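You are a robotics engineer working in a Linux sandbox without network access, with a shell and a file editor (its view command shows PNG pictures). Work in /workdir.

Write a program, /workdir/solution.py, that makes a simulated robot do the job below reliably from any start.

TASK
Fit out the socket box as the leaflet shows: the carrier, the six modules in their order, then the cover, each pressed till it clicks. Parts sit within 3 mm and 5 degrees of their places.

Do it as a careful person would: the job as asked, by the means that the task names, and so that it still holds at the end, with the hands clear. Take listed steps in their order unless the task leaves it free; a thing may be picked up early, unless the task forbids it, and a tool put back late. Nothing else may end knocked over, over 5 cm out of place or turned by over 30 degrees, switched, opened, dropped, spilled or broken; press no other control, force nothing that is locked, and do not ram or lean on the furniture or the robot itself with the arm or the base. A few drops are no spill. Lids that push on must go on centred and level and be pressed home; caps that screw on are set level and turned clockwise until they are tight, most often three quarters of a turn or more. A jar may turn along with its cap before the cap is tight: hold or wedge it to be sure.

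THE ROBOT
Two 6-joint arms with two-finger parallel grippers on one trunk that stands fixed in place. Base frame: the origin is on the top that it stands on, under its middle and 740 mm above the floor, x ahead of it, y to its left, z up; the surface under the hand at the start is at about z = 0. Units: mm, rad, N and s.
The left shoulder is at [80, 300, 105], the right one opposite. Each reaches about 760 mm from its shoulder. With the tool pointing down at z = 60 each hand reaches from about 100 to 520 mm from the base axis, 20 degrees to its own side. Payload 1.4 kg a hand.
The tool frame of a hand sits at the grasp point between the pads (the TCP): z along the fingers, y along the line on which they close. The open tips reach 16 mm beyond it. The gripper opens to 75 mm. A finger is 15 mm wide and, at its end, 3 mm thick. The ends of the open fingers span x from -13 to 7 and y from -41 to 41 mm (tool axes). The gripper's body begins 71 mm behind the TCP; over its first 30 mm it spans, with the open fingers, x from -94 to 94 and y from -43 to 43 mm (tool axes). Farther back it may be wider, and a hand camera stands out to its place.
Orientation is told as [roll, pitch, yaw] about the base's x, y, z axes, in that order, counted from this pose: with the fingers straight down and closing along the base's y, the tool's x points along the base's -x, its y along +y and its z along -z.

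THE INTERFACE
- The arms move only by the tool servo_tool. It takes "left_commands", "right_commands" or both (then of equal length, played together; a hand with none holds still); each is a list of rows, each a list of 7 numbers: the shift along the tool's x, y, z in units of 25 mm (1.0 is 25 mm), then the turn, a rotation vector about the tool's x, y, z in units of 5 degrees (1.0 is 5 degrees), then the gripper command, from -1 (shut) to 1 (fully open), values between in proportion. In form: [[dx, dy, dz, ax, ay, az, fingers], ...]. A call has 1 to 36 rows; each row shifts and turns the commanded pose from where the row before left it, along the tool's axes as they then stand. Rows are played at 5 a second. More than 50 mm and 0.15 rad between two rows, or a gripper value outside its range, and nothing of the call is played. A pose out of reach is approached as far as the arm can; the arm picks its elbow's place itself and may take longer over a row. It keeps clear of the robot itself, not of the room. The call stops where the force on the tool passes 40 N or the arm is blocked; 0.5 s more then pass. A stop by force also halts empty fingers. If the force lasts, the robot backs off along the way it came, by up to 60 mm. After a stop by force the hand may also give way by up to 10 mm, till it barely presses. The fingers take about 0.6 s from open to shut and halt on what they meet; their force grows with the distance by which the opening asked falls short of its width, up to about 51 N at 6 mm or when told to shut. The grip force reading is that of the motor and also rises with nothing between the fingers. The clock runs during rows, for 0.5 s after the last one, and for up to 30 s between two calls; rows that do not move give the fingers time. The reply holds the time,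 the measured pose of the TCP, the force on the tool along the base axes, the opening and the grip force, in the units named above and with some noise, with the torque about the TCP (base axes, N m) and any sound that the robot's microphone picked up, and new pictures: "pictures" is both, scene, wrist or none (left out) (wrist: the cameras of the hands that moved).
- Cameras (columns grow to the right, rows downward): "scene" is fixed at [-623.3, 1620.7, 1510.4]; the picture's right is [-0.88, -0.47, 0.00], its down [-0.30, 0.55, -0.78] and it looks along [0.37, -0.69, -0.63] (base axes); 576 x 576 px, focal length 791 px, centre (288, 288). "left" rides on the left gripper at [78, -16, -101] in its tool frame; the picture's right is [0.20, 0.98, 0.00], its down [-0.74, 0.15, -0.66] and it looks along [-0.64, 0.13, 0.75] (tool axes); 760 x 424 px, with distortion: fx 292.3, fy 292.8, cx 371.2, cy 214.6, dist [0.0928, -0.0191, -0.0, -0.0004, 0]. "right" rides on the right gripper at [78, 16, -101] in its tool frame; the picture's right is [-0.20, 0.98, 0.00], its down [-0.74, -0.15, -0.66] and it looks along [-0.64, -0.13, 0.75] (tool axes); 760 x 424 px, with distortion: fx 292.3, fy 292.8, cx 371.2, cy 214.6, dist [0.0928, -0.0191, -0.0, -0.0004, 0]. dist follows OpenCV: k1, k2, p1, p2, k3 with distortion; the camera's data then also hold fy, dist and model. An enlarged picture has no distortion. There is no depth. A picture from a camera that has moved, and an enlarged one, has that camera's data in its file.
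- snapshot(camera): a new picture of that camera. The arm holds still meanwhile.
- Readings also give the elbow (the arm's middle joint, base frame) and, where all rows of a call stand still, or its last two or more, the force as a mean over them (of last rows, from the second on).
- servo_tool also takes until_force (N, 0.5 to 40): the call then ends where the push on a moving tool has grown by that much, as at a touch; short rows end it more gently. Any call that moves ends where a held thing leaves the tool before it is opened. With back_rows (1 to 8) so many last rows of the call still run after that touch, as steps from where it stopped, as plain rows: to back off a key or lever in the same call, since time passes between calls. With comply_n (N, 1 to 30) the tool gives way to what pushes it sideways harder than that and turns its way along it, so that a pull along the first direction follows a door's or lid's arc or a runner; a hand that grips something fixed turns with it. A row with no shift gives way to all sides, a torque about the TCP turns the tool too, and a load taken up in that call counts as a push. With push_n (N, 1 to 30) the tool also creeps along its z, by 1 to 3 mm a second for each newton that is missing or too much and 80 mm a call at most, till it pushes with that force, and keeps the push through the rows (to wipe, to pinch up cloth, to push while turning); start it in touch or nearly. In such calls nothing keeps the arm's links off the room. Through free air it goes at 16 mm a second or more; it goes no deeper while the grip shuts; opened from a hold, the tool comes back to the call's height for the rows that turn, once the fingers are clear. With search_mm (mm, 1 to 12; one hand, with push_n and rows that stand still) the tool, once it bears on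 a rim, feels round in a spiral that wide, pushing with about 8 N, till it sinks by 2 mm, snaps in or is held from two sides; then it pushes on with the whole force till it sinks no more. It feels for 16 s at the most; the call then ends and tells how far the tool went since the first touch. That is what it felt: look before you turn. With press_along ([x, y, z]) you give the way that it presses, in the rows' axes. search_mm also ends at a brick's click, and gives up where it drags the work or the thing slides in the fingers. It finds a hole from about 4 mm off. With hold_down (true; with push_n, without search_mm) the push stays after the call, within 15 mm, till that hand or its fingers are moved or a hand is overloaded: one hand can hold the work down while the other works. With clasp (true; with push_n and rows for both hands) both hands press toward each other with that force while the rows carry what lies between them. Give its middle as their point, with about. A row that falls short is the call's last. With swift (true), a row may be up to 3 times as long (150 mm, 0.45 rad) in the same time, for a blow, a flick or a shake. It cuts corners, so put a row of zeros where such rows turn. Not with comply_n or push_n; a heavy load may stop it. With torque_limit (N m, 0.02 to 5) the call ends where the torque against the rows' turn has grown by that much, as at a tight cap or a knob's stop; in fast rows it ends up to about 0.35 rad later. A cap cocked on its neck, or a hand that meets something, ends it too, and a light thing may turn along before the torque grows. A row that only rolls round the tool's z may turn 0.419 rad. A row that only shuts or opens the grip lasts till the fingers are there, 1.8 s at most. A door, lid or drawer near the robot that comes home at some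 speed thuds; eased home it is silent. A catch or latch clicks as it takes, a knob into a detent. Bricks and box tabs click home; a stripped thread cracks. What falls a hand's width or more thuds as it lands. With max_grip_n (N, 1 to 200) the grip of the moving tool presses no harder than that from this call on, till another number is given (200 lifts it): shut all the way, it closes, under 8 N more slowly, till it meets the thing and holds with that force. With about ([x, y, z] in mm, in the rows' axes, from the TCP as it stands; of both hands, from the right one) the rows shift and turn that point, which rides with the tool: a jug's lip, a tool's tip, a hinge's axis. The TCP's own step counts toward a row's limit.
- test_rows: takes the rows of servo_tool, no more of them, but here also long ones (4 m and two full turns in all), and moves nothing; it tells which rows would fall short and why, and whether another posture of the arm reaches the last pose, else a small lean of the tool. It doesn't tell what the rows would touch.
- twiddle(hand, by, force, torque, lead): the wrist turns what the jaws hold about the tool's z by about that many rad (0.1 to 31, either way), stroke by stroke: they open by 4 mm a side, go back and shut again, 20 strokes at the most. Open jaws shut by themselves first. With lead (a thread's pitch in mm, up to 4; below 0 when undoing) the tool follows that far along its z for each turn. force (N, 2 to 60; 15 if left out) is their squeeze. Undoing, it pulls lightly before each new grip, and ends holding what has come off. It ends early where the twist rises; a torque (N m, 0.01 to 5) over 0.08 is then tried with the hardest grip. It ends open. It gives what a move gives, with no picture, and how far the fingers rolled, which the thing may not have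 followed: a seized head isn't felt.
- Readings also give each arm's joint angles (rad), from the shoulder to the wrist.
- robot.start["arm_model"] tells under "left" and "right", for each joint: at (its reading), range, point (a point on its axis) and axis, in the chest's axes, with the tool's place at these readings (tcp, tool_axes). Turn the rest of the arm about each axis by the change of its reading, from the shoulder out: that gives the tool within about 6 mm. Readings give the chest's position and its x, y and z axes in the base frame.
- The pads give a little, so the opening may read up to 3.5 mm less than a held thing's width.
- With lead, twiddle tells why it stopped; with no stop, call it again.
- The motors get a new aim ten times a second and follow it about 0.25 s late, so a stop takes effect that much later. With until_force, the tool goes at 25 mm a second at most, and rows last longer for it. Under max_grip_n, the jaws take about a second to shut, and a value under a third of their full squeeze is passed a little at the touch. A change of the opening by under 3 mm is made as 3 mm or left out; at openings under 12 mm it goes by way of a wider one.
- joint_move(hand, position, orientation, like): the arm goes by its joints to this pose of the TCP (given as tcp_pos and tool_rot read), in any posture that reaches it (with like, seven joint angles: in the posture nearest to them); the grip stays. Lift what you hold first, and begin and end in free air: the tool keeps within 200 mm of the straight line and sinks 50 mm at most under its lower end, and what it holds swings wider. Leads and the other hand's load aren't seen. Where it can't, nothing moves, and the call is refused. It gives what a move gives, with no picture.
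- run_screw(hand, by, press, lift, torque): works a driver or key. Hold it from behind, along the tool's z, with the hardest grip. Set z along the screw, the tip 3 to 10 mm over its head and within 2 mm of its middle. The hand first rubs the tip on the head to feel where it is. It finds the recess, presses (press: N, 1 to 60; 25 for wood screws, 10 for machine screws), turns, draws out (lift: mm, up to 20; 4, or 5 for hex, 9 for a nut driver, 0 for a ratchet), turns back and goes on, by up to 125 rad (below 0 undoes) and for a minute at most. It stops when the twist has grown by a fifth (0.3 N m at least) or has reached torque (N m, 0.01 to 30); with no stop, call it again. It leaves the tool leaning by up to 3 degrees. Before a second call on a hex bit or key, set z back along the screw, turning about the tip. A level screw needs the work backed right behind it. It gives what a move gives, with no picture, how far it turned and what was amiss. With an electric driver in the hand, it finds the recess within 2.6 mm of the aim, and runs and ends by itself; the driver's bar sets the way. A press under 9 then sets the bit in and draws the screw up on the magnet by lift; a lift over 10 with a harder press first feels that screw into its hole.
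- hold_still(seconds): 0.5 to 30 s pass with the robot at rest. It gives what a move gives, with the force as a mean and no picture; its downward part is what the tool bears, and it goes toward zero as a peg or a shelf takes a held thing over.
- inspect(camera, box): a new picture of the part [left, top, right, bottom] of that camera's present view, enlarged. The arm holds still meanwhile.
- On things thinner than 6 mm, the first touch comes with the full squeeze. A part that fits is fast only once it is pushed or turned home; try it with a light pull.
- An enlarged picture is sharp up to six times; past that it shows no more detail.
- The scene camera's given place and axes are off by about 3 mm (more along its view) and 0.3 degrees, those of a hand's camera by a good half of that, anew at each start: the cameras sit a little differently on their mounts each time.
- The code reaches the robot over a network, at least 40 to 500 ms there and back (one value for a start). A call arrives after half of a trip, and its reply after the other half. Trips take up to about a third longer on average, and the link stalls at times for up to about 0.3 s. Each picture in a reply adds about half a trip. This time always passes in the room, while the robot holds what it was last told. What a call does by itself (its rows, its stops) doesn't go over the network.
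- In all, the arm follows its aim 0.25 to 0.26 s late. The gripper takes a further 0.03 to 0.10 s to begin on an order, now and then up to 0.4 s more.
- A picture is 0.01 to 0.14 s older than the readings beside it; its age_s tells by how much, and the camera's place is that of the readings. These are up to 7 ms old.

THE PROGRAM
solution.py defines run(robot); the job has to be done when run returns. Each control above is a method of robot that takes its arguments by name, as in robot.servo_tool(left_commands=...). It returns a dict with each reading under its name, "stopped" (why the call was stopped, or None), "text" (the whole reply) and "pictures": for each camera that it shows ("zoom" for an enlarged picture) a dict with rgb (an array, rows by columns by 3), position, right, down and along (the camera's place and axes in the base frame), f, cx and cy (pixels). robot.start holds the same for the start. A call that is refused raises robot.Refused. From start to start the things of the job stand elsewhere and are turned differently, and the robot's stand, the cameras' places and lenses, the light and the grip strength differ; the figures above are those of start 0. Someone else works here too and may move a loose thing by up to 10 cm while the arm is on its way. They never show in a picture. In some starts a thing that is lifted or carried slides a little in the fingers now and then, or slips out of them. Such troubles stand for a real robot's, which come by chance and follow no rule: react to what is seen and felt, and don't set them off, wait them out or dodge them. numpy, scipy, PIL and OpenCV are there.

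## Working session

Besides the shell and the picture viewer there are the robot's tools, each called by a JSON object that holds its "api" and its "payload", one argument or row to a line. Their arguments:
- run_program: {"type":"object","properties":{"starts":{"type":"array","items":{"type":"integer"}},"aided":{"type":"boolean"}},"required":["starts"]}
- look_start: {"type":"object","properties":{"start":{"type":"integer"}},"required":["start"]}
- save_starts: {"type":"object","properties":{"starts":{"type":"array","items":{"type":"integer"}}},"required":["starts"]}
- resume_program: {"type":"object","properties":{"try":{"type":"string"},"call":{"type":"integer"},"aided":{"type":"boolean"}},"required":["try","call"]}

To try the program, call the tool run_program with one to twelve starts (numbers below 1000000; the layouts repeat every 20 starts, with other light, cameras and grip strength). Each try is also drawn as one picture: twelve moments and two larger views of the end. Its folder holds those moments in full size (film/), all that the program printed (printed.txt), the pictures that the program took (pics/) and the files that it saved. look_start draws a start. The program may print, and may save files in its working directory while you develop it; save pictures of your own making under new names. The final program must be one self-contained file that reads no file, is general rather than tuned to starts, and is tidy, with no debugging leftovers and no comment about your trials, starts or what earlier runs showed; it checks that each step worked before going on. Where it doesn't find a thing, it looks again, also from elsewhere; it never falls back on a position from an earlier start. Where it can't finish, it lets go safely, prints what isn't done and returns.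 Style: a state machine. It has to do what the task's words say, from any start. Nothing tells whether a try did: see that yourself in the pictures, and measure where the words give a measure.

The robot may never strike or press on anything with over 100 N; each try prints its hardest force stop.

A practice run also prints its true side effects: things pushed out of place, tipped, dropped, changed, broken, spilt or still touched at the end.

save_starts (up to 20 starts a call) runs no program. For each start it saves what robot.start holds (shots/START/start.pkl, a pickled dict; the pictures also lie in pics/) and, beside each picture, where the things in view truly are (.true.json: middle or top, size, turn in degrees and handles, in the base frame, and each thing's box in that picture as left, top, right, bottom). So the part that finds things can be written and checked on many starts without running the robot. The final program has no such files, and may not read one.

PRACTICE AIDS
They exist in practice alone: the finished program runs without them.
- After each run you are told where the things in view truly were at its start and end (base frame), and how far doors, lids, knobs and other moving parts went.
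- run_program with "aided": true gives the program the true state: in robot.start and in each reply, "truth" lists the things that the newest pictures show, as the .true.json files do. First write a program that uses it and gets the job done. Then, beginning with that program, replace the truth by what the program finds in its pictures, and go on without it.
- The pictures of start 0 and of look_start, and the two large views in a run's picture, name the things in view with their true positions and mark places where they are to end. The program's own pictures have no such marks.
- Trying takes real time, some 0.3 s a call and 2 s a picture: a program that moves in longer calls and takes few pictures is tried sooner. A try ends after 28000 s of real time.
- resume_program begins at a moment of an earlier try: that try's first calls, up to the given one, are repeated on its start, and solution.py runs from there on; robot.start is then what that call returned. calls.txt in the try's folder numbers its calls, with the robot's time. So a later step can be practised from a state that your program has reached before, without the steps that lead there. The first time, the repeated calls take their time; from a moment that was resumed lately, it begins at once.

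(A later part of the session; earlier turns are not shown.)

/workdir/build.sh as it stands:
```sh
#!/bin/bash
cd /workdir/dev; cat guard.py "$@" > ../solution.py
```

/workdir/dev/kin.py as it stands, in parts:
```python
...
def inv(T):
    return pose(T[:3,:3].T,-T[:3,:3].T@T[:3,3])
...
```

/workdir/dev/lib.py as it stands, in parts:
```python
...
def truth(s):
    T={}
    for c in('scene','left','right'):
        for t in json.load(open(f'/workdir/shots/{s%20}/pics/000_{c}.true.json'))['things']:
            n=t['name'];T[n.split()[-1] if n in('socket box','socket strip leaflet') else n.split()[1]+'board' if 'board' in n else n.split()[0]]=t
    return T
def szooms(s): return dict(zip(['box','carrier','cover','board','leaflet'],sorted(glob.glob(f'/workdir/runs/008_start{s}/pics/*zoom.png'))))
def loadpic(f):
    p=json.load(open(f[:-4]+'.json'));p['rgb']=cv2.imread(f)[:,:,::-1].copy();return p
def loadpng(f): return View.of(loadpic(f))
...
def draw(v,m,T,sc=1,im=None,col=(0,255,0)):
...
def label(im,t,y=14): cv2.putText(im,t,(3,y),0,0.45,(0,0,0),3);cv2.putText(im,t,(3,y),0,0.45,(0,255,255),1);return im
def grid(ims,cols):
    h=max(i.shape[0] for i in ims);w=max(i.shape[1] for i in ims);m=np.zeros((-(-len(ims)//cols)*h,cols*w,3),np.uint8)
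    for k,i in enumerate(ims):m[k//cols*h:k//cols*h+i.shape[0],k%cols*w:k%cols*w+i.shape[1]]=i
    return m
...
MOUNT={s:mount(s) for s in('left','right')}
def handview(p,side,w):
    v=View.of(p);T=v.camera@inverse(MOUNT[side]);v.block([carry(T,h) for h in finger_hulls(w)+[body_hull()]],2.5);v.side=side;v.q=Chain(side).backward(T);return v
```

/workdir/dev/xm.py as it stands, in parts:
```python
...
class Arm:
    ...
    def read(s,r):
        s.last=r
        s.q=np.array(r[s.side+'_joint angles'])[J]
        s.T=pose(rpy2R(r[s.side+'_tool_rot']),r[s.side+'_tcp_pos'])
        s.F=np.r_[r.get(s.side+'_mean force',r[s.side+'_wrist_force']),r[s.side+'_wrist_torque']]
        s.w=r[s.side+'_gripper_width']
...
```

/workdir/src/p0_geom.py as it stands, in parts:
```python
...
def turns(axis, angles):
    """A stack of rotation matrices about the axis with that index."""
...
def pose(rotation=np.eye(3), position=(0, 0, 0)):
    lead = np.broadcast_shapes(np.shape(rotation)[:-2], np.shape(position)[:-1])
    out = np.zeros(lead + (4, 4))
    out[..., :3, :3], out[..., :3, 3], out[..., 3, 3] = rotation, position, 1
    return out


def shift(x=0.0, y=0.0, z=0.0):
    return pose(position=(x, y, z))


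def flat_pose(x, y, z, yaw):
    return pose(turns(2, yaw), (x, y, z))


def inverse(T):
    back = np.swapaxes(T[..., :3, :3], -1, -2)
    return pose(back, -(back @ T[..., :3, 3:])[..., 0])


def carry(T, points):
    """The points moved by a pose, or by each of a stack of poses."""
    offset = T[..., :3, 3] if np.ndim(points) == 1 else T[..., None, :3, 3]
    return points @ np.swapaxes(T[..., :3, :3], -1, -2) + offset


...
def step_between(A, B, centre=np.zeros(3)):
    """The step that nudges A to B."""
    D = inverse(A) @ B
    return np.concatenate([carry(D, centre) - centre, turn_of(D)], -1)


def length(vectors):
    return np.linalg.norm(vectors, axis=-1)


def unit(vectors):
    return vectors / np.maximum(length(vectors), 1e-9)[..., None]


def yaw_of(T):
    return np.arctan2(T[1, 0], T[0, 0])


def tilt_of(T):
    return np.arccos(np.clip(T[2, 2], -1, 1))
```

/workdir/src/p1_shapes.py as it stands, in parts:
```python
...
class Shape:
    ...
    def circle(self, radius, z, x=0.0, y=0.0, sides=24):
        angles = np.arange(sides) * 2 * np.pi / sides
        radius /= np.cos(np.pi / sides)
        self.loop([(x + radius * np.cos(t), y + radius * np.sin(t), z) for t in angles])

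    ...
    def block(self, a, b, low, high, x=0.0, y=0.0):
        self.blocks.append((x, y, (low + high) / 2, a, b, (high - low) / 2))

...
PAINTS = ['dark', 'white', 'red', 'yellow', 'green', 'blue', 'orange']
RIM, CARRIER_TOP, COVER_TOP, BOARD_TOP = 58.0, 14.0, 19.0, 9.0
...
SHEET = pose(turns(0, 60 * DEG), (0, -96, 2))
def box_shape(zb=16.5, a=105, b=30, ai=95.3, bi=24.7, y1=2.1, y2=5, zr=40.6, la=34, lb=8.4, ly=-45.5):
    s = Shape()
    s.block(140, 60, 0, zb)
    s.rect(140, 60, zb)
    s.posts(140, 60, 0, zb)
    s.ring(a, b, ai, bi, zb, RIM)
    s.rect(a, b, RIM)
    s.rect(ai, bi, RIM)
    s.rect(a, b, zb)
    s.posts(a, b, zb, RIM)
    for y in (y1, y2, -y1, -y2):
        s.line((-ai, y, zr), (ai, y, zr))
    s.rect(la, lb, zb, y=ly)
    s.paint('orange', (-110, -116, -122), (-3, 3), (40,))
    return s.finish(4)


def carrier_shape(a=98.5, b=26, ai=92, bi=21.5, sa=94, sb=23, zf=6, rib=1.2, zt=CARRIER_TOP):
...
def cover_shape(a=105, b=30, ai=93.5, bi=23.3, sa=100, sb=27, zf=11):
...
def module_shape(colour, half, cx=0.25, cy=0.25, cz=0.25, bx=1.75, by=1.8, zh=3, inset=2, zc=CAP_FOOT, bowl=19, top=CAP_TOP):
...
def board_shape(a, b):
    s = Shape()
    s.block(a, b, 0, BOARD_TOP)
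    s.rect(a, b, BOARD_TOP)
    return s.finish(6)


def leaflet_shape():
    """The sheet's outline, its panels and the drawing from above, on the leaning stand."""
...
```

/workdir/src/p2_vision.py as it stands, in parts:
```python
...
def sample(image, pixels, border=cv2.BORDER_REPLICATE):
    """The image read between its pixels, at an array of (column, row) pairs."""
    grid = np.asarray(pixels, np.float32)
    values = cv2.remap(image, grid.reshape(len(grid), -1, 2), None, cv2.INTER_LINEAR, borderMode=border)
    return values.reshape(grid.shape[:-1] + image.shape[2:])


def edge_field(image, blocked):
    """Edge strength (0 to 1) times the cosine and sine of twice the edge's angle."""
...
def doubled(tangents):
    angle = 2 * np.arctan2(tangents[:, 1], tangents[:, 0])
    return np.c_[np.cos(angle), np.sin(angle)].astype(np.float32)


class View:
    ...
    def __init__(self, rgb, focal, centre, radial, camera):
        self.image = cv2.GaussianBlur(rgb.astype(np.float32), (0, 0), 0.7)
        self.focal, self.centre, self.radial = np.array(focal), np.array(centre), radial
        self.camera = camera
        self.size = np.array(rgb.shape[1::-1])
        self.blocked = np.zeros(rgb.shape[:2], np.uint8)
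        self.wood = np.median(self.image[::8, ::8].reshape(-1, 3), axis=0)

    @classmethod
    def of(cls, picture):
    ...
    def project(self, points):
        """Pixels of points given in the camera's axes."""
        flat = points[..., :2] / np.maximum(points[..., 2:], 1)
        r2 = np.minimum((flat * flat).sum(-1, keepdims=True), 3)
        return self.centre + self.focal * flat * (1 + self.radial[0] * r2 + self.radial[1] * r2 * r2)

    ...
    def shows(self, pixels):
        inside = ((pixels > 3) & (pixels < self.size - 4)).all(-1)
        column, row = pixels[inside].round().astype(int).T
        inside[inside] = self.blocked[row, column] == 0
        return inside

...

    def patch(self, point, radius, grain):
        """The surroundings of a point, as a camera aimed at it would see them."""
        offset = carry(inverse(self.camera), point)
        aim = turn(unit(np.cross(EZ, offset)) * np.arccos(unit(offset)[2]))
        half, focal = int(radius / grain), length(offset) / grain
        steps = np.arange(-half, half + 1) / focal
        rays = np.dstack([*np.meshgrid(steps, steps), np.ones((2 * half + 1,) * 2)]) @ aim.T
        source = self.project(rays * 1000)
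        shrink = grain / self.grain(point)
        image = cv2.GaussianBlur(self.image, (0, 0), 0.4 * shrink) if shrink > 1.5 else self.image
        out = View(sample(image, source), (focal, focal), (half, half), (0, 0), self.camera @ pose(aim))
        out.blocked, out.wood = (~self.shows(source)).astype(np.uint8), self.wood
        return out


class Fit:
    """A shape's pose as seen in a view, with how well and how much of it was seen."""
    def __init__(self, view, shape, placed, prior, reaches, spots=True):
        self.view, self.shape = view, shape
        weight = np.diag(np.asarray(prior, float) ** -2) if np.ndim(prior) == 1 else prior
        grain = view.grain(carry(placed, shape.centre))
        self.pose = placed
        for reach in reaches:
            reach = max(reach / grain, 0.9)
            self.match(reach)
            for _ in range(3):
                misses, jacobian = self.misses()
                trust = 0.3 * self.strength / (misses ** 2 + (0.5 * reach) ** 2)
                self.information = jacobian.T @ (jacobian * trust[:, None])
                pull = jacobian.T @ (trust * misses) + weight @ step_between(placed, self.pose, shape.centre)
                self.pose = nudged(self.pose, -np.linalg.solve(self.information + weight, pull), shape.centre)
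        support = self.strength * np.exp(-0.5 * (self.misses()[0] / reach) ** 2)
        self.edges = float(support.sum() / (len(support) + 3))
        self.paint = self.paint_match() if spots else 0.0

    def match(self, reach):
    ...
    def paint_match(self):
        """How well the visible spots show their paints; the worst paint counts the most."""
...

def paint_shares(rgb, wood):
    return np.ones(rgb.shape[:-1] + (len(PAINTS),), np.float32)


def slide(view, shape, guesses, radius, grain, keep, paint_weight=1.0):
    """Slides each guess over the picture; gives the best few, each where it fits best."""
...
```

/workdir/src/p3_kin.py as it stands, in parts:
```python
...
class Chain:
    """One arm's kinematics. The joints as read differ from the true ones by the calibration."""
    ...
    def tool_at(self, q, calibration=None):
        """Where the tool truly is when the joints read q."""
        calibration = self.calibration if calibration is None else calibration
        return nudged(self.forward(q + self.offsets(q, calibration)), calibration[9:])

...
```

View /tmp/m.png

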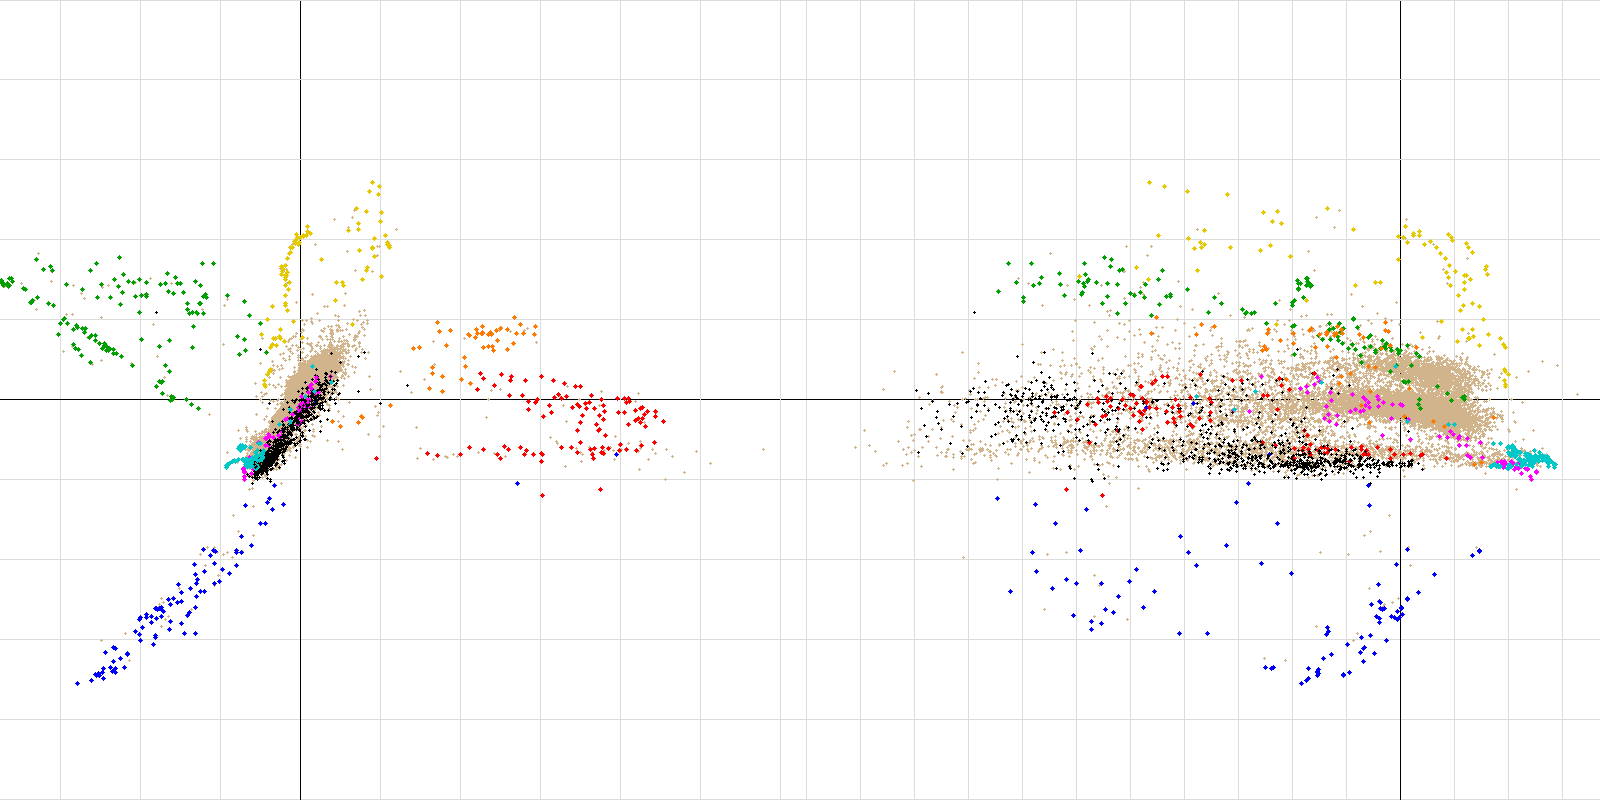

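```bash
cd /workdir/src; python3 - <<'E'
s=open('p2_vision.py').read()
s=s.replace('''def paint_shares(rgb, wood):
    return np.ones(rgb.shape[:-1] + (len(PAINTS),), np.float32)
''','''def ramp(value, low, high):
    return np.clip((value - low) / (high - low), 0, 1)


def paint_shares(rgb, wood):
    """How much each colour looks like each of the paints, judged against the table's wood."""
    log = np.log((rgb + 8) / (wood + 8)).astype(np.float32)
    a, b, light = log[..., 0] - log[..., 1], log[..., 1] - log[..., 2], log.mean(-1)
    red = ramp(a - np.maximum(b, 0), 0.15, 0.3) * ramp(b, 0.18, 0.08)
    yellow = ramp(b - 0.8 * a, 0.11, 0.2) * ramp(a + 0.1 * light, -0.2, -0.1)
    green = ramp(a + 0.1 * light, -0.12, -0.22) * ramp(b - 0.5 * a, 0.02, 0.11)
    blue = ramp(b, -0.2, -0.27) * ramp(a, 0.1, 0)
    orange = ramp(a - 0.3 * b, 0.12, 0.25) * ramp(b, -0.07, 0.02)
    plain, grey = 1 - np.maximum.reduce([red, yellow, green, blue]), ramp(b, -0.06, -0.11)
    dark = plain * np.maximum(ramp(light, -0.5, -0.9), grey * ramp(light, 0.25, 0))
    white = plain * ramp(light, -0.8, -0.3) * (0.4 + 0.6 * grey * ramp(light, -0.3, 0.15))
    return np.stack([dark, white, red, yellow, green, blue, orange], -1)
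''')
s=s.replace('''        self.wood = np.median(self.image[::8, ::8].reshape(-1, 3), axis=0)
''','''        self.wood = np.median(self.image[::8, ::8].reshape(-1, 3), axis=0)
        self.arm = self.joints = None
''')
s=s.replace('''    def patch(self, point, radius, grain):''','''    def balance(self, tint):
        """Takes the wood to be of this tint, and as light as most of the picture."""
        free = self.image[::6, ::6][self.blocked[::6, ::6] == 0]
        if len(free):
            self.wood = tint / tint.mean() * np.percentile(free.mean(1), 60)

    def share_shown(self, shape, placed):
        points = carry(inverse(self.camera) @ placed, shape.points[::3])
        return (self.shows(self.project(points)) & (points[:, 2] > 20)).mean()

    def patch(self, point, radius, grain):''')
s=s.replace('''        self.paint = self.paint_match() if spots else 0.0
''','''        self.paint = self.paint_match() if spots and shape.spots else 1.0
        self.score = self.edges * (0.3 + 0.7 * self.paint) * ramp(self.seen, -0.1, 0.6)
''')
open('p2_vision.py','w').write(s)
s=open('p1_shapes.py').read()
s=s.replace("""    s.paint('orange', (-110, -116, -122), (-3, 3), (40,))
""","""    s.paint('orange', (-110, -116, -122), (-3, 3), (42,))
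""")
s+='''class Part:
    """A part to fit: its shape, its seat in the box, and where it was last seen."""

    def __init__(self, name, shape, paint, seat_x, seat_z):
        self.name, self.shape, self.paint, self.seat = name, shape, paint, shift(seat_x, 0, seat_z)
        self.frame = shape.half[0] > 50
        self.socket = not self.frame and shape.half[0] > 20
        self.pose = None
        self.fitted = False

    def rests(self):
        """The ways it can lie on a flat top, each with the turn after which it looks the same."""
        if self.frame:
            return [(np.eye(3), np.pi)]
        span = np.pi / 2 if self.socket else np.pi
        sides = [(turns(1, 85 * DEG), 2 * np.pi)] + ([] if self.socket else [(turns(0, 85 * DEG), 2 * np.pi)])
        return [(np.eye(3), span), *sides, (turns(0, np.pi), span)]


def parts_in_order():
    """The parts as the leaflet orders them; the box's x runs from the gland to the far end."""
    modules = [('white socket', 'white', -70), ('black rocker', 'dark', -35.25), ('yellow charger', 'yellow', -11.75),
               ('green pilot light', 'green', 11.75), ('blue dimmer', 'blue', 35.25), ('red socket', 'red', 70)]
    return [Part('carrier', carrier_shape(), 'dark', 0, 52),
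            *(Part(name, module_shape(paint, 22.5 if 'socket' in name else 11.25), paint, x, 40)
              for name, paint, x in modules),
            Part('cover', cover_shape(), 'white', 0, RIM)]


'''
open('p1_shapes.py','w').write(s)
E
cat > p4_find.py <<'E'
# ---------------------------------------------------------------- finding things

def level_prior(placed, sigmas):
    """A fit's prior, given as spreads along and about the base's axes."""
    axes = np.kron(np.eye(2), placed[:3, :3])
    return axes.T @ np.diag(np.asarray(sigmas, float) ** -2) @ axes


def about_middle(shape, middle, rotations):
    return [pose(rotation, middle - rotation @ shape.centre) for rotation in rotations]


def seek(view, shape, guesses, radius, sigmas, keep=3):
    """The best fit of the shape within the radius of the guesses, or None if it is out of view."""
    middle = carry(guesses[0], shape.centre)
    if carry(inverse(view.camera), middle)[2] < 40:
        return None
    grain = 1.0 if shape.radius < 60 else 1.3 if shape.radius < 200 else 2.5
    reaches = [3 * grain, 2 * grain, 1.2 * grain, 0.7 * grain, 0.4 * grain]
    fits = [Fit(view, shape, start, level_prior(start, sigmas), reaches)
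            for start in slide(view, shape, guesses, radius, grain, keep)]
    return max(fits, key=lambda fit: fit.score)


def seek_near(view, shape, placed, radius, swing, sigmas):
    """Seeks a shape whose turn about the upright is known to within the swing."""
    step = 2.5 / shape.radius
    angles = np.arange(-int(swing / step), int(swing / step) + 1) * step
    guesses = about_middle(shape, carry(placed, shape.centre), turns(2, angles) @ placed[:3, :3])
    return seek(view, shape, guesses, radius, sigmas)


def seek_module(view, part, middle, radius):
    """Seeks a module that may lie in any way."""
    rotations = [turns(2, yaw) @ rest for rest, span in part.rests() for yaw in np.arange(0, span - 0.01, 11.25 * DEG)]
    return seek(view, part.shape, about_middle(part.shape, middle, rotations), radius, (25, 25, 7, 0.2, 0.2, 0.3), 6)


def best_views(views, shape, placed, count):
    """The views that show the most of a shape, and from nearest."""
    middle = carry(placed, shape.centre)
    merits = [view.share_shown(shape, placed) ** 2 * unit(view.camera[:3, 3] - middle)[2] / (view.grain(middle) + 0.3)
              for view in views]
    return [views[k] for k in np.argsort(merits)[::-1][:count] if merits[k] > 0.02]


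class TopMap:
    """Edges and paints of several views, laid together on the level plane at one height."""

    CELL, CORNER, CELLS = 2.5, np.array([-20.0, -760.0]), (280, 620)

    def __init__(self, views, height):
        self.height = height
        xs, ys = (self.CORNER[k] + self.CELL * np.arange(self.CELLS[k]) for k in (0, 1))
        points = np.dstack([*np.meshgrid(xs, ys), np.full(self.CELLS[::-1], height)]).astype(np.float32)
        total = np.zeros(self.CELLS[::-1] + (2 + len(PAINTS),), np.float32)
        weights = np.full(self.CELLS[::-1], 0.004, np.float32)
        for view in views:
            local = carry(inverse(view.camera).astype(np.float32), points)
            pixels, steep = view.project(local), (view.camera[2, 3] - height) / length(local)
            seen = view.shows(pixels) & (local[..., 2] > 20) & (steep > 0.33)
            if seen.any():
                left, top, wide, high = cv2.boundingRect(seen.astype(np.uint8))
                window = np.s_[top:top + high, left:left + wide]
                fine = cv2.GaussianBlur(view.image, (0, 0), 0.3 * self.CELL / view.grain(points[seen].mean(0)))
                image = sample(fine, pixels[window])
                weight = (seen * (steep / (np.abs(local[..., 2]) / view.focal[0] + 0.3)) ** 3)[window]
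                layers = np.dstack([edge_field(image, (~seen[window]).astype(np.uint8)), paint_shares(image, view.wood)])
                total[window] += layers * weight[..., None]
                weights[window] += weight
        self.layers = total / weights[..., None]

    def peaks(self, score, count, apart):
        """Indices and places of the highest peaks."""
        score, out = score.copy(), []
        for _ in range(count):
            row, column = np.unravel_index(score.argmax(), score.shape)
            out.append(((row, column), self.CORNER + self.CELL * np.array([column, row])))
            cv2.circle(score, (int(column), int(row)), int(apart / self.CELL), -9, -1)
        return out

    def blobs(self, paint, count):
        """The middles of the strongest blobs of a paint."""
        layer = np.ascontiguousarray(self.layers[..., 2 + PAINTS.index(paint)])
        score = cv2.GaussianBlur(layer, (0, 0), 3.5) - 0.7 * cv2.GaussianBlur(layer, (0, 0), 12)
        return [np.r_[place, self.height] for index, place in self.peaks(score, count, 30) if score[index] > 0.02]

    def places(self, shape, level, yaws, count):
        """Likely poses of a level shape whose edges at that level lie in this map's plane."""
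        chosen = (np.abs(shape.points[:, 2] - level) < 6) & (np.abs(shape.tangents[:, 2]) < 0.95)
        spots = shape.spot_points[np.abs(shape.spot_points[:, 2] - level) < 6]
        channels = [0, 1] + ([2 + shape.spot_paints[0]] if len(spots) else [])
        half = int(shape.radius / self.CELL) + 2
        layers = cv2.GaussianBlur(np.ascontiguousarray(self.layers[..., channels]), (0, 0), 1.0)
        layers = np.pad(layers, ((half, half), (half, half), (0, 0)))
        scores = []
        for rotation in turns(2, yaws):
            template = np.zeros((2 * half + 1, 2 * half + 1, len(channels)), np.float32)
            column, row, _ = (shape.points[chosen] @ rotation.T / self.CELL + half).round().astype(int).T
            np.add.at(template[..., :2], (row, column), doubled(shape.tangents[chosen] @ rotation.T) / len(row))
            if len(spots):
                column, row, _ = (spots @ rotation.T / self.CELL + half).round().astype(int).T
                template[row, column, 2] = 0.3 / len(row)
            scores.append(cv2.matchTemplate(layers, template, cv2.TM_CCORR))
        best = np.argmax(scores, axis=0)
        return [flat_pose(*place, self.height - level, yaws[best[index]])
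                for index, place in self.peaks(np.max(scores, axis=0), count, 20)]


def best_of(fits):
    return max((fit for fit in fits if fit is not None), key=lambda fit: fit.score, default=None)


def find_level(views, top_map, shape, level, yaws, sigmas, count=3):
    """The best fit of a flat-lying shape anywhere in the map."""
    return best_of(seek_near(view, shape, placed, 12, 2.5 * DEG, sigmas)
                   for placed in top_map.places(shape, level, yaws, count) for view in best_views(views, shape, placed, 2))


def find_box(view, shape):
    """The best fit of the box in one view; the gland and the label tell its ends apart."""
    return best_of(seek_near(view, shape, placed @ flat_pose(0, 0, 0, end), 25, 4 * DEG, (30, 30, 12, 0.05, 0.05, 0.1))
                   for placed in TopMap([view], RIM).places(shape, RIM, np.arange(0, 180, 3) * DEG, 2) for end in (0, np.pi))


def find_part(views, part):
    """The best fit of a loose part in any of the views, or None."""
    top_map = TopMap(views, 23)
    if part.frame:
        return find_level(views, top_map, part.shape, 2 * part.shape.half[2], np.arange(0, 180, 3) * DEG,
                          (20, 20, 7, 0.08, 0.06, 0.1))
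    best = None
    for middle in top_map.blobs(part.paint, 3) + (top_map.blobs('dark', 6) if part.paint in ('white', 'dark') else []):
        chosen = best_views(views, part.shape, pose(position=middle - part.shape.centre), 2)
        best = best_of([best, *(seek_module(view, part, middle, 26) for view in chosen)])
        if best is not None and best.score > 0.5:
            break
    return best


class Calibration:
    """Works out the box's pose and the arms' errors from all sightings of the box."""

    SPREADS = np.r_[[0.03] * 6, [0.015] * 3, [1.5] * 3, [0.008] * 3]

    def __init__(self, arms):
        self.arms, self.sightings = arms, []
        self.place = None

    @property
    def box(self):
        return flat_pose(*self.place)

    def add(self, fit):
        view, local = fit.view, inverse(fit.view.camera) @ fit.pose
        back, lever = local[:3, :3].T, carry(local, fit.shape.centre)
        spread = np.block([[back, -back @ np.cross(np.eye(3), lever)], [np.zeros((3, 3)), back]])
        shake = np.repeat([1.0, 0.005] if view.arm else [4.0, 0.006], 3)
        covariance = np.linalg.inv(0.1 * fit.information + np.diag([1e-4] * 3 + [4] * 3)) + spread * shake ** 2 @ spread.T
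        whiten = np.linalg.cholesky(np.linalg.inv(covariance)).T
        self.sightings.append((view.arm, view.joints, view.camera, local, fit.shape.centre, whiten))
        if self.place is None:
            self.place = np.r_[fit.pose[:2, 3], 0, yaw_of(fit.pose)]

    def misses(self, values):
        box, out = flat_pose(*values[:4]), []
        for k, arm in enumerate([*self.arms, None]):
            own = [sighting[1:] for sighting in self.sightings if sighting[0] is arm]
            if own:
                joints, cameras, seen, centres, whiten = (np.array(column) for column in zip(*own))
                if arm:
                    cameras = arm.tool_at(joints, values[4 + 15 * k:19 + 15 * k]) @ arm.mount
                out.append((whiten @ step_between(cameras @ seen, box, centres[0])[..., None])[..., 0])
        return np.vstack(out)

    def solve(self):
        values = np.concatenate([self.place] + [arm.calibration for arm in self.arms])
        weights = np.r_[0, 0, 1.0, 0, self.SPREADS ** -2, self.SPREADS ** -2]
        for tolerance in (30, 10, 5, 4):
            misses = self.misses(values)
            trust = np.repeat(1 / (1 + (length(misses) / tolerance) ** 2), 6)
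            jacobian = np.array([(self.misses(values + step) - misses).ravel() for step in np.eye(len(values)) * 1e-5]).T / 1e-5
            values = values - np.linalg.solve(jacobian.T @ (jacobian * trust[:, None]) + np.diag(weights + 1e-6),
                                              jacobian.T @ (trust * misses.ravel()) + weights * values)
        self.place = values[:4]
        for k, arm in enumerate(self.arms):
            arm.calibration = values[4 + 15 * k:19 + 15 * k]


E
cat > /tmp/t1.py <<'E'
import sys;sys.path.insert(0,'/workdir/dev')
from lib import *
box=box_shape();leaf=leaflet_shape();OUT=[]
gx,gy=np.meshgrid(np.arange(120,400,8),np.arange(-450,500,8));G=np.c_[gx.ravel(),gy.ravel(),0*gx.ravel()]
for s in map(int,sys.argv[1:]):
    t0=time.time();T=truth(s);arms=[Chain('left'),Chain('right')];views=[]
    for a in arms:
        a.mount=MOUNT[a.side];V=[handview(loadpic(f),a.side,0) for f in sorted(glob.glob(f'/workdir/runs/008_start{s}/pics/*{a.side}.png'))[2:]]
        if not V:continue
        tint=np.median(np.vstack([sample(v.image,v.pixels(G))[v.shows(v.pixels(G))&(length(G-v.camera[:3,3])<400)] for v in V]),0)
        for v in V:v.arm=a;v.joints=v.q;v.balance(tint)
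        views+=V
    sv=loadpng(szooms(s)['box']);f=find_box(sv,box);B0=flat_pose(*T['box']['centre'][:2],0,T['box']['yaw']*DEG)
    K=[1,1,1,57.3,57.3,57.3]
    print(s,'scene box',f'{f.edges:.2f} {f.paint:.2f} {f.seen:.2f}',step_between(B0,f.pose)*K,time.time()-t0)
    C=Calibration(arms)
    if f.score>.4:C.add(f)
    else:C.place=np.r_[B0[:3,3],yaw_of(B0)]
    sc=[]
    for a in arms:
      for v in best_views([v for v in views if v.arm is a],box,C.box,10):
        v.camera=a.tool_at(v.joints)@a.mount
        f=seek_near(v,box,C.box,35,4*DEG,(30,30,15,.05,.05,.1));sc.append(f'{f.edges:.2f}/{f.seen:.1f}')
        if f.edges>.45 and f.seen>.4:C.add(f);C.solve()
    print(*sc)
    vals=np.concatenate([C.place]+[a.calibration for a in arms]);print('miss',length(C.misses(vals)).round(1),'box',step_between(B0,C.box)*K,time.time()-t0)
    for a in arms:print(a.side,a.calibration[:9]/DEG,a.calibration[9:]*K)
    for v in views:v.camera=v.arm.tool_at(v.joints)@v.arm.mount;v.block([carry(C.box,b[:3]+CORNERS*b[3:]) for b in box.solid],4)
    views=[v for a in arms for v in [v for v in views if v.arm is a][:8]]
    def rep(n,f,sh):
        if f is None:print('  ',n,'NONE');return
        t=T.get(n);c=carry(f.pose,sh.centre)
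        print('  ',n,f'{f.score:.2f} e{f.edges:.2f} p{f.paint:.2f} s{f.seen:.2f}',c-t['centre'] if t else c,f'tilt {tilt_of(f.pose)/DEG:.0f} {t and t["tilt"]} yaw {(yaw_of(f.pose)/DEG-(t["yaw"] if t else 0)+90)%180-90:.1f}',f'{time.time()-t0:.1f}')
    m=TopMap(views,2);f=find_level(views,m,leaf,2,np.arange(-130,-50,2)*DEG,(20,20,5,.02,.02,.05));rep('leaflet',f,leaf)
    for v in views:v.block([carry(f.pose@SHEET,np.array([0,152,0])+CORNERS*(210,152,1))],4)
    m9=TopMap(views,9)
    for n,sh in(('moduleboard',board_shape(110,100)),('coverboard',board_shape(125,110))):rep(n,find_level(views,m9,sh,9,np.arange(0,180,2)*DEG,(20,20,3,.02,.02,.05)),sh)
    m=TopMap(views,23).layers;OUT.append((np.dstack([length(m[...,:2]),m[...,2],m[...,3]-.4]).clip(0,1)*255).astype(np.uint8))
    P=parts_in_order()
    for p in [P[k] for k in(0,7,6,5,4,3,1,2)]:
        f=find_part(views,p);rep(p.name.split()[0],f,p.shape)
        if f:
            for v in views:v.block([carry(f.pose,b[:3]+CORNERS*b[3:]) for b in p.shape.solid],2)
cv2.imwrite('/tmp/m.png',grid(OUT,6))
E
python3 /tmp/t1.py 1 6
```

```text
1 scene box 0.63 1.00 1.00 [ -6.09  -3.71 -14.59  -1.23   0.45   0.08] 2.1804909706115723
0.56/0.9 0.67/0.7 0.71/0.7 0.59/0.9 0.73/0.6 0.70/0.8 0.72/0.8 0.76/0.6 0.60/0.6 0.80/0.6 0.65/1.0 0.21/1.0 0.19/0.8 0.19/0.8 0.23/0.6 0.20/1.0 0.24/0.6 0.17/0.8 0.25/0.5
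miss [7.  1.8 1.8 3.7 2.5 6.6 5.5 1.6 6.9 3.  0.4 4.4] box [-2.26  3.2  -0.42  0.    0.    0.39] 4.687714338302612
left [ 0.61  0.41 -1.41  0.97 -1.18  3.08  1.17  0.03  0.21] [ 0.17 -0.19 -1.01 -0.6   0.31  0.23]
right [-1.35 -0.3   0.51  0.51  0.06 -0.65 -0.07  0.14  0.02] [-0.22 -0.19 -0.07 -0.02  0.06 -0.03]
   leaflet 0.44 e0.77 p1.00 s0.30 [  -9.18   -2.94 -131.66] tilt 1 0 yaw -0.1 6.0
   moduleboard 0.49 e0.49 p1.00 s0.99 [ 0.39 -8.1  -0.81] tilt 2 0 yaw -88.6 8.2
   coverboard 0.62 e0.62 p1.00 s0.73 [-6.72  3.19  1.86] tilt 1 0 yaw 0.1 9.6
   carrier 0.69 e0.69 p0.98 s0.81 [ 1.28  1.93 10.  ] tilt 1 0 yaw 0.2 12.3
   cover 0.74 e0.74 p1.00 s1.00 [-0.06  5.44 -0.01] tilt 1 0 yaw -0.2 14.4
   red 0.70 e0.70 p0.99 s1.00 [-9.15  1.76 -1.25] tilt 2 0 yaw -89.6 15.1
   blue 0.61 e0.67 p0.87 s1.00 [-5.96 -2.    0.27] tilt 86 85 yaw -6.8 16.0
   green 0.65 e0.65 p1.00 s1.00 [-9.49 -2.08 -0.02] tilt 1 0 yaw 0.6 16.9
   yellow 0.62 e0.63 p0.98 s1.00 [-5.14 -5.5  -2.44] tilt 85 85 yaw -12.1 17.9
   white 0.65 e0.75 p0.82 s1.00 [-10.42  -2.18  -0.11] tilt 3 0 yaw -88.2 19.7
   black 0.54 e0.54 p1.00 s1.00 [-0.71 -3.9   6.96] tilt 11 106 yaw 33.1 20.6
6 scene box 0.46 1.00 1.00 [-8.1  -2.09  9.46 -0.49  1.16  1.13] 2.0500283241271973
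0.74/0.9 0.68/0.9 0.72/0.8 0.71/0.9 0.69/0.8 0.69/0.6 0.76/0.9 0.80/0.7 0.67/0.8 0.79/0.8 0.74/0.7 0.73/0.7 0.76/0.6 0.69/0.8 0.61/0.8 0.74/0.7 0.58/0.7 0.69/0.7 0.79/0.6 0.56/0.6
miss [0.9 3.8 1.9 1.6 4.5 1.3 3.1 2.  4.5 1.7 2.5 4.6 2.1 5.8 3.1 4.6 8.2 5.3 4.8 6.4 4. ] box [ 0.55 -4.88 -0.19  0.    0.   -0.57] 5.409996032714844
left [-0.14 -1.    0.2  -0.24 -1.28 -1.17  0.67  0.27  1.11] [ 0.6  -0.19  0.45  0.15  0.57 -0.07]
right [-0.15  1.72 -0.93  3.13 -2.95 -1.81 -0.07 -0.01  0.93] [-1.28  1.46 -1.78  0.34 -0.46 -0.23]
   leaflet 0.40 e0.74 p1.00 s0.28 [  -0.95   -7.17 -133.26] tilt 0 0 yaw -1.2 6.7
   moduleboard 0.66 e0.66 p1.00 s0.73 [ -5.77 -10.09   2.61] tilt 0 0 yaw -0.2 9.0
   coverboard 0.62 e0.62 p1.00 s0.69 [-1.27 -4.23 -1.33] tilt 0 0 yaw -0.9 10.4
   carrier 0.72 e0.76 p0.93 s0.90 [ 2.54 -4.49 -1.42] tilt 0 0 yaw -0.9 13.1
   cover 0.68 e0.68 p1.00 s0.86 [ 1.44 -0.28 -3.73] tilt 2 0 yaw -0.7 15.2
   red 0.73 e0.73 p1.00 s1.00 [-12.29  -8.82   4.03] tilt 2 0 yaw -89.9 15.9
   blue 0.62 e0.69 p0.87 s1.00 [-3.57 -6.69  2.88] tilt 105 107 yaw -5.0 16.7
   green 0.70 e0.70 p1.00 s0.96 [-4.12 -7.1   0.04] tilt 86 85 yaw 10.6 17.6
   yellow 0.65 e0.65 p1.00 s1.00 [-11.34 -12.68   5.8 ] tilt 87 94 yaw -34.4 18.4
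   white 0.41 e0.52 p1.00 s0.45 [-325.25 -236.55   -3.58] tilt 162 0 yaw 89.7 21.0
   black 0.74 e0.74 p1.00 s1.00 [-4.12 -3.78 -0.93] tilt 86 85 yaw -11.4 21.8/workdir/src/p2_vision.py:223: RuntimeWarning: Mean of empty slice.
  score += paint_weight * 0.4 * windows[2 + shape.spot_paints[seen], row, column].mean(0)
numpy/_core/_methods.py:136: RuntimeWarning: invalid value encountered in divide
  ret = um.true_divide(
```

```bash
cd /workdir; sed -i 's/f=seek_near(v,box,C.box,35,4\*DEG/f=seek_near(v,box,C.box,*((25,3*DEG) if any(x[0] is a for x in C.sightings) else (80,8*DEG))/' /tmp/t1.py; python3 /tmp/t1.py 1 6 9 12 13 19 2>&1 | grep -v -e leaflet -e board
```

```text
/workdir/src/p2_vision.py:223: RuntimeWarning: Mean of empty slice.
  score += paint_weight * 0.4 * windows[2 + shape.spot_paints[seen], row, column].mean(0)
numpy/_core/_methods.py:136: RuntimeWarning: invalid value encountered in divide
  ret = um.true_divide(
1 scene box 0.63 1.00 1.00 [ -6.09  -3.71 -14.59  -1.23   0.45   0.08] 2.0607428550720215
0.60/0.9 0.68/0.7 0.71/0.7 0.58/0.9 0.73/0.6 0.70/0.8 0.72/0.8 0.76/0.6 0.62/0.6 0.79/0.6 0.67/1.0 0.22/1.0 0.21/0.8 0.22/0.8 0.22/0.6 0.21/1.0 0.26/0.6 0.18/0.8 0.26/0.6
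miss [2.1 1.6 1.7 2.9 2.5 6.8 5.2 1.5 3.3 3.3 0.2 4.4] box [ 0.02  2.11 -0.42  0.    0.    0.45] 4.546441078186035
left [ 0.53  0.12 -0.99  0.69 -1.34  2.96  1.12  0.1   0.04] [ 0.04 -0.56 -1.21 -0.39  0.54  0.25]
right [-1.17 -0.17  0.36  0.62  0.01 -0.5  -0.04  0.1   0.03] [-0.19 -0.11 -0.09  0.01  0.05 -0.03]
   carrier 0.69 e0.69 p0.98 s0.81 [-0.71  1.64  7.91] tilt 2 0 yaw 0.2 12.0
   cover 0.74 e0.74 p1.00 s1.00 [-1.68  3.67 -1.67] tilt 1 0 yaw -0.2 14.0
   red 0.70 e0.70 p0.99 s1.00 [-8.95  1.96 -0.93] tilt 2 0 yaw -89.6 14.7
   blue 0.58 e0.62 p0.92 s1.00 [-4.29 -2.87 -1.46] tilt 85 85 yaw -19.1 15.5
   green 0.65 e0.65 p1.00 s1.00 [-9.24 -1.5  -0.18] tilt 1 0 yaw 0.6 16.4
   yellow 0.62 e0.63 p0.98 s1.00 [-5.37 -4.93 -2.25] tilt 85 85 yaw -12.4 17.2
   white 0.65 e0.75 p0.82 s1.00 [-10.09  -1.59  -0.14] tilt 3 0 yaw -88.1 19.1
   black 0.52 e0.57 p0.89 s0.79 [-5.85 -4.   -0.91] tilt 88 106 yaw 9.8 20.0
6 scene box 0.46 1.00 1.00 [-8.1  -2.09  9.46 -0.49  1.16  1.13] 1.9161927700042725
0.74/0.9 0.68/0.9 0.72/0.8 0.69/0.9 0.68/0.8 0.69/0.6 0.76/0.9 0.80/0.7 0.67/0.8 0.79/0.8 0.74/0.7 0.73/0.8 0.76/0.6 0.69/0.8 0.59/0.7 0.74/0.7 0.63/0.7 0.68/0.6 0.79/0.6 0.55/0.6
miss [1.  3.5 1.8 2.6 4.7 1.5 3.1 2.  4.9 1.8 2.9 5.2 2.2 5.3 2.8 4.9 7.7 5.  5.8 6.2 4.3] box [ 0.34 -5.72 -0.07  0.    0.   -0.72] 5.023827075958252
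left [-0.33 -0.79  0.14 -0.18 -1.32 -1.18  0.51  0.24  0.94] [ 0.61 -0.07  0.43  0.22  0.59 -0.08]
right [-0.3   1.86 -0.59  2.73 -2.56 -1.86 -0.43  0.12  0.7 ] [-1.13  0.77 -1.02  0.49 -0.57 -0.19]
   carrier 0.62 e0.64 p0.97 s0.90 [ 2.95 -9.26 -2.2 ] tilt 1 0 yaw -1.1 12.3
   cover 0.68 e0.68 p1.00 s0.86 [ 2.41 -1.21 -4.16] tilt 2 0 yaw -0.8 14.3
   red 0.73 e0.73 p1.00 s1.00 [-12.22  -8.69   1.76] tilt 2 0 yaw 90.0 15.0
   blue 0.61 e0.67 p0.87 s1.00 [-4.59 -7.61  3.63] tilt 105 107 yaw -4.4 15.8
   green 0.67 e0.67 p1.00 s0.84 [ -8.6  -12.43  -2.81] tilt 85 85 yaw 16.3 16.7
   yellow 0.64 e0.64 p1.00 s1.00 [-11.23 -12.32   3.8 ] tilt 87 94 yaw -33.9 17.5
   white 0.57 e0.72 p0.70 s1.00 [ -7.7  -10.32   3.61] tilt 1 0 yaw -0.0 18.6
   black 0.74 e0.74 p1.00 s1.00 [-5.26 -5.18 -0.59] tilt 86 85 yaw -12.6 19.5
9 scene box 0.53 0.83 1.00 [-2.26  3.49 -2.3   0.83  0.43 -0.03] 1.837228775024414
0.62/0.9 0.63/0.8 0.65/0.8 0.63/0.7 0.68/0.5 0.79/0.7 0.57/0.6 0.38/0.9 0.60/0.6 0.57/0.9 0.77/0.9 0.37/0.8 0.30/1.0 0.33/0.4
miss [1.9 2.4 3.3 7.1 2.  3.4 7.9 5.6 7.3 0.5 3.7] box [ 1.08 12.36 -0.03  0.    0.   -1.01] 3.7728214263916016
left [-1.3  -0.16 -1.5  -3.02  2.06 -5.28  0.68 -0.24  0.59] [ 2.32  0.29 -1.23 -0.29  0.44 -0.4 ]
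right [-2.01  0.46 -0.28  0.9  -0.38 -1.17  0.11 -0.07  0.03] [ 0.43 -0.12 -0.07 -0.11 -0.11 -0.07]
   carrier 0.72 e0.72 p1.00 s0.63 [14.44  0.13  6.1 ] tilt 6 10 yaw -1.5 10.6
   cover 0.75 e0.75 p1.00 s0.89 [22.99 -5.38  4.69] tilt 4 4 yaw -1.4 12.5
   red 0.67 e0.69 p0.97 s0.80 [ 6.41  0.6  -3.15] tilt 2 0 yaw -1.2 13.3
   blue 0.59 e0.60 p0.99 s1.00 [5.5  3.91 2.74] tilt 83 82 yaw -0.2 14.1
   green 0.67 e0.67 p1.00 s1.00 [-3.66 -9.03 -3.25] tilt 84 85 yaw -12.8 14.9
   yellow 0.67 e0.68 p0.97 s1.00 [ 6.59 -6.6  -1.  ] tilt 86 85 yaw -0.6 15.7
   white 0.29 e0.49 p0.43 s0.96 [-86.82 196.61  -6.81] tilt 85 0 yaw -12.4 17.9
   black 0.51 e0.53 p0.94 s1.00 [402.53 -11.64  14.73] tilt 4 85 yaw 5.7 20.6
12 scene box 0.75 1.00 1.00 [  2.02   4.15 -11.06   0.55   1.03  -0.06] 1.827131748199463
0.20/0.5 0.61/0.8 0.55/0.8 0.20/0.7 0.70/0.7 0.68/0.7 0.70/0.7 0.25/0.7 0.39/0.6 0.72/0.6 0.27/0.4 0.14/0.2 0.68/0.8 0.50/0.8 0.41/0.7 0.26/0.7 0.26/0.9 0.26/0.6 0.17/0.6 0.45/0.6
miss [2.8 1.6 2.4 3.8 2.  2.9 7.8 7.9 4. ] box [-1.41 -2.29 -0.24  0.    0.    0.12] 4.35276460647583
left [-1.04  0.04 -0.   -0.11  2.58  1.36 -0.27 -0.04  0.3 ] [-0.87  0.91 -0.03  0.39  1.    0.03]
right [-0.01  0.17  0.71  1.57 -2.07  0.49  0.13  0.18  0.06] [ 0.19  0.09 -0.1   0.17  0.02  0.03]
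   carrier 0.56 e0.56 p1.00 s0.72 [-1.1   0.69  5.81] tilt 3 11 yaw -0.1 11.3
   cover 0.62 e0.64 p0.96 s0.74 [-1.03  4.11 -5.09] tilt 1 0 yaw 0.9 13.2
   red 0.65 e0.65 p1.00 s1.00 [-8.97 -4.79 -6.59] tilt 2 0 yaw 0.1 14.0
   blue 0.55 e0.57 p0.95 s1.00 [-7.4  -6.73 -3.33] tilt 79 85 yaw -2.3 14.8
   green 0.62 e0.62 p1.00 s1.00 [-7.77 -8.28 -9.08] tilt 84 85 yaw -18.8 16.0
   yellow 0.50 e0.51 p0.98 s1.00 [-6.15 -5.52 -3.19] tilt 72 68 yaw -6.4 16.8
   white 0.37 e0.42 p0.81 s1.00 [-368.69 -242.79    6.04] tilt 177 22 yaw 22.0 18.9
   black 0.55 e0.55 p1.00 s1.00 [-0.09  3.73  0.18] tilt 86 85 yaw 24.6 20.2
13 scene box 0.15 0.50 0.99 [-87.39  67.32  17.75   2.63  -0.28  84.23] 1.8953428268432617
0.69/0.9 0.51/0.8 0.71/0.8 0.72/0.8 0.72/0.8 0.35/0.7 0.49/0.6 0.71/0.7 0.81/0.6 0.63/0.9 0.70/0.9 0.61/0.9 0.23/0.9 0.40/0.6 0.31/0.5 0.34/0.7 0.24/1.0 0.28/0.8 0.24/0.7 0.49/0.7
miss [5.1 2.6 2.3 4.9 2.5 9.3 2.2 2.5 7.7 2.5 4.1 5.4] box [-1.89  8.37 -0.64  0.    0.   -0.  ] 4.369037389755249
left [ 0.81  1.55 -1.96  1.01 -1.99 -2.41  0.41 -0.25 -0.  ] [-0.07 -0.3  -0.49  0.51  0.17 -0.15]
right [-0.74 -0.52  0.69  0.8  -3.01 -1.46  0.06  0.28 -0.08] [-0.4  -0.19 -0.54  0.09  0.48 -0.09]
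   carrier 0.59 e0.60 p0.98 s0.79 [-3.09 -3.43  6.02] tilt 8 0 yaw -1.7 11.4
   cover 0.71 e0.71 p1.00 s0.69 [  1.4   -3.12 -11.27] tilt 0 0 yaw 0.1 13.4
   red 0.71 e0.71 p1.00 s0.83 [ -6.2  -16.87  -0.16] tilt 2 0 yaw -0.5 14.1
   blue 0.66 e0.69 p0.93 s1.00 [-12.76 -17.56  -3.86] tilt 83 84 yaw 4.2 15.3
   green 0.60 e0.61 p0.98 s0.84 [ -0.58 -12.48   4.97] tilt 85 85 yaw 9.3 16.2
   yellow 0.62 e0.65 p0.93 s1.00 [-13.82 -19.56  -2.4 ] tilt 83 85 yaw -16.1 17.0
   white 0.45 e0.51 p0.84 s1.00 [-172.32  -61.24  -23.95] tilt 88 0 yaw -31.4 19.5
   black 0.52 e0.56 p0.92 s1.00 [-177.01  587.86   -9.14] tilt 84 85 yaw 37.6 22.8
19 scene box 0.78 1.00 1.00 [ 4.5   2.85 -6.51  0.63  0.97 -0.42] 2.0259792804718018
0.39/0.9 0.45/0.8 0.43/1.0 0.57/0.9 0.26/0.8 0.21/1.0 0.48/0.9 0.58/0.6 0.19/0.5 0.26/0.6 0.38/0.7 0.16/0.8 0.59/0.9 0.27/0.6 0.26/0.5 0.58/0.7 0.53/0.9 0.58/0.5 0.51/0.6 0.65/0.6
miss [ 3.7 11.3  7.1  2.8  3.2  3.7  5.1  9.7  9.1  5.8  5. ] box [ -4.76 -19.58   0.21   0.     0.     0.2 ] 4.993630886077881
left [ 1.91 -0.79 -0.35 -0.93  0.23  0.85  0.57 -0.09  0.45] [-0.56 -1.25 -0.55  0.19 -0.28  0.15]
right [ 1.57 -2.56  0.35 -1.91  2.17  4.16  0.44  0.12  0.01] [ 0.9   0.56  0.83 -0.53  0.14  0.26]
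   carrier 0.59 e0.59 p1.00 s0.96 [ 0.1  -2.28  1.72] tilt 8 10 yaw 0.1 12.3
   cover 0.65 e0.65 p1.00 s1.00 [ 2.81 12.77 -3.73] tilt 2 0 yaw 0.4 14.2
   red 0.74 e0.74 p1.00 s1.00 [ 4.97  9.36 12.13] tilt 1 0 yaw -88.8 14.8
   blue 0.72 e0.72 p1.00 s1.00 [7.6  7.68 3.2 ] tilt 99 99 yaw -0.7 15.7
   green 0.62 e0.62 p0.99 s1.00 [5.42 8.52 5.89] tilt 86 85 yaw 7.4 16.5
   yellow 0.72 e0.72 p1.00 s1.00 [2.82 9.46 1.31] tilt 86 85 yaw 17.9 17.3
   white 0.58 e0.75 p0.68 s1.00 [ 2.67 12.03 11.49] tilt 1 0 yaw -89.3 19.1
   black 0.52 e0.57 p0.89 s1.00 [-1.59 -1.57 -0.15] tilt 11 87 yaw 76.3 20.0
```

View /tmp/m.png

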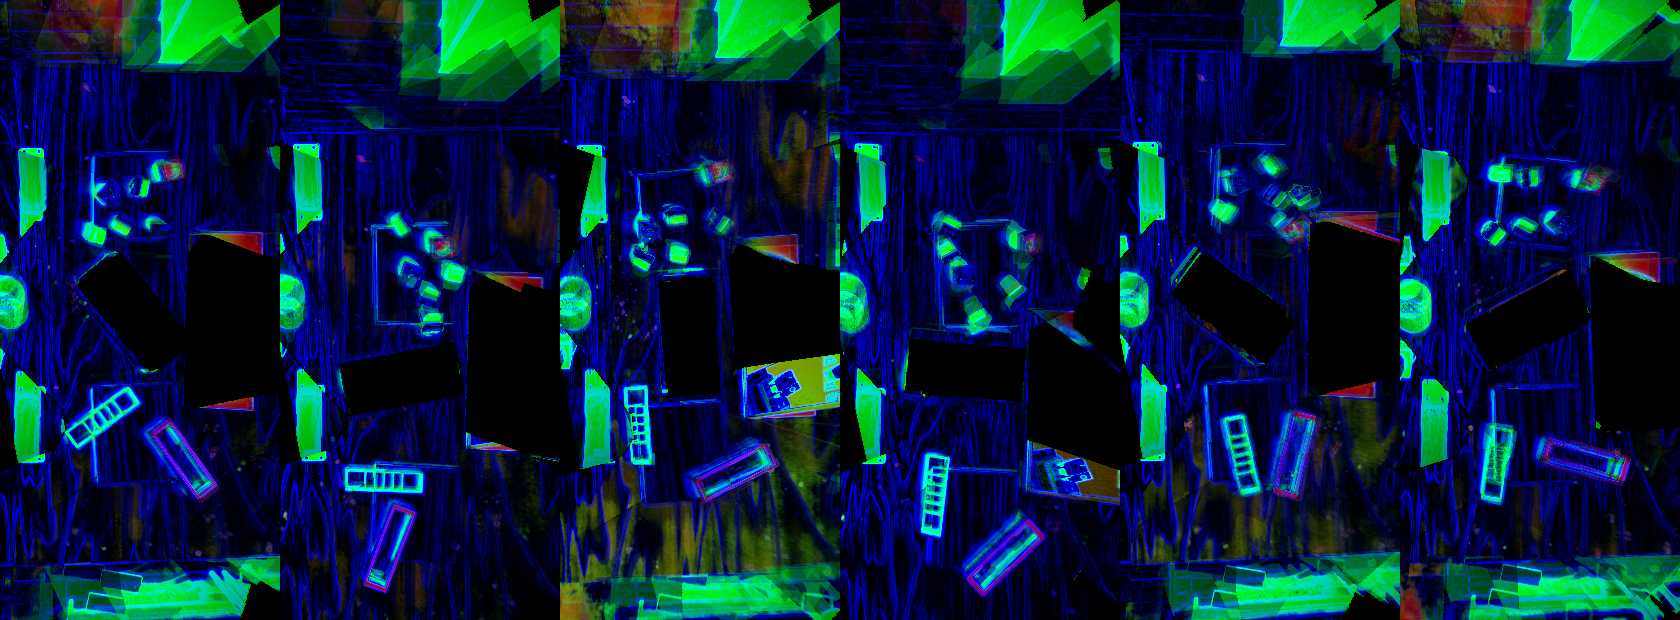

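```bash
cd /workdir; python3 - <<'E'
s=open('/tmp/t1.py').read()
s=s.replace("        if f.edges>.45 and f.seen>.4","        if f.edges<.42:BAD.append(label(draw(v,box,C.box,.75,draw(v,box,f.pose,.75),(0,0,255)),f'{s} {a.side} {f.edges:.2f}'))\n        if f.edges>.45 and f.seen>.4")
s=s.replace("OUT=[]","OUT=[];BAD=[]").replace("    for a in arms:print(a.side","    continue\n    for a in arms:print(a.side").replace("grid(OUT,6)","grid(BAD[::2][:12],3)")
open('/tmp/t2.py','w').write(s)
E
python3 /tmp/t2.py 1 12 19 >/dev/null 2>&1
```

```text
(no output)
```

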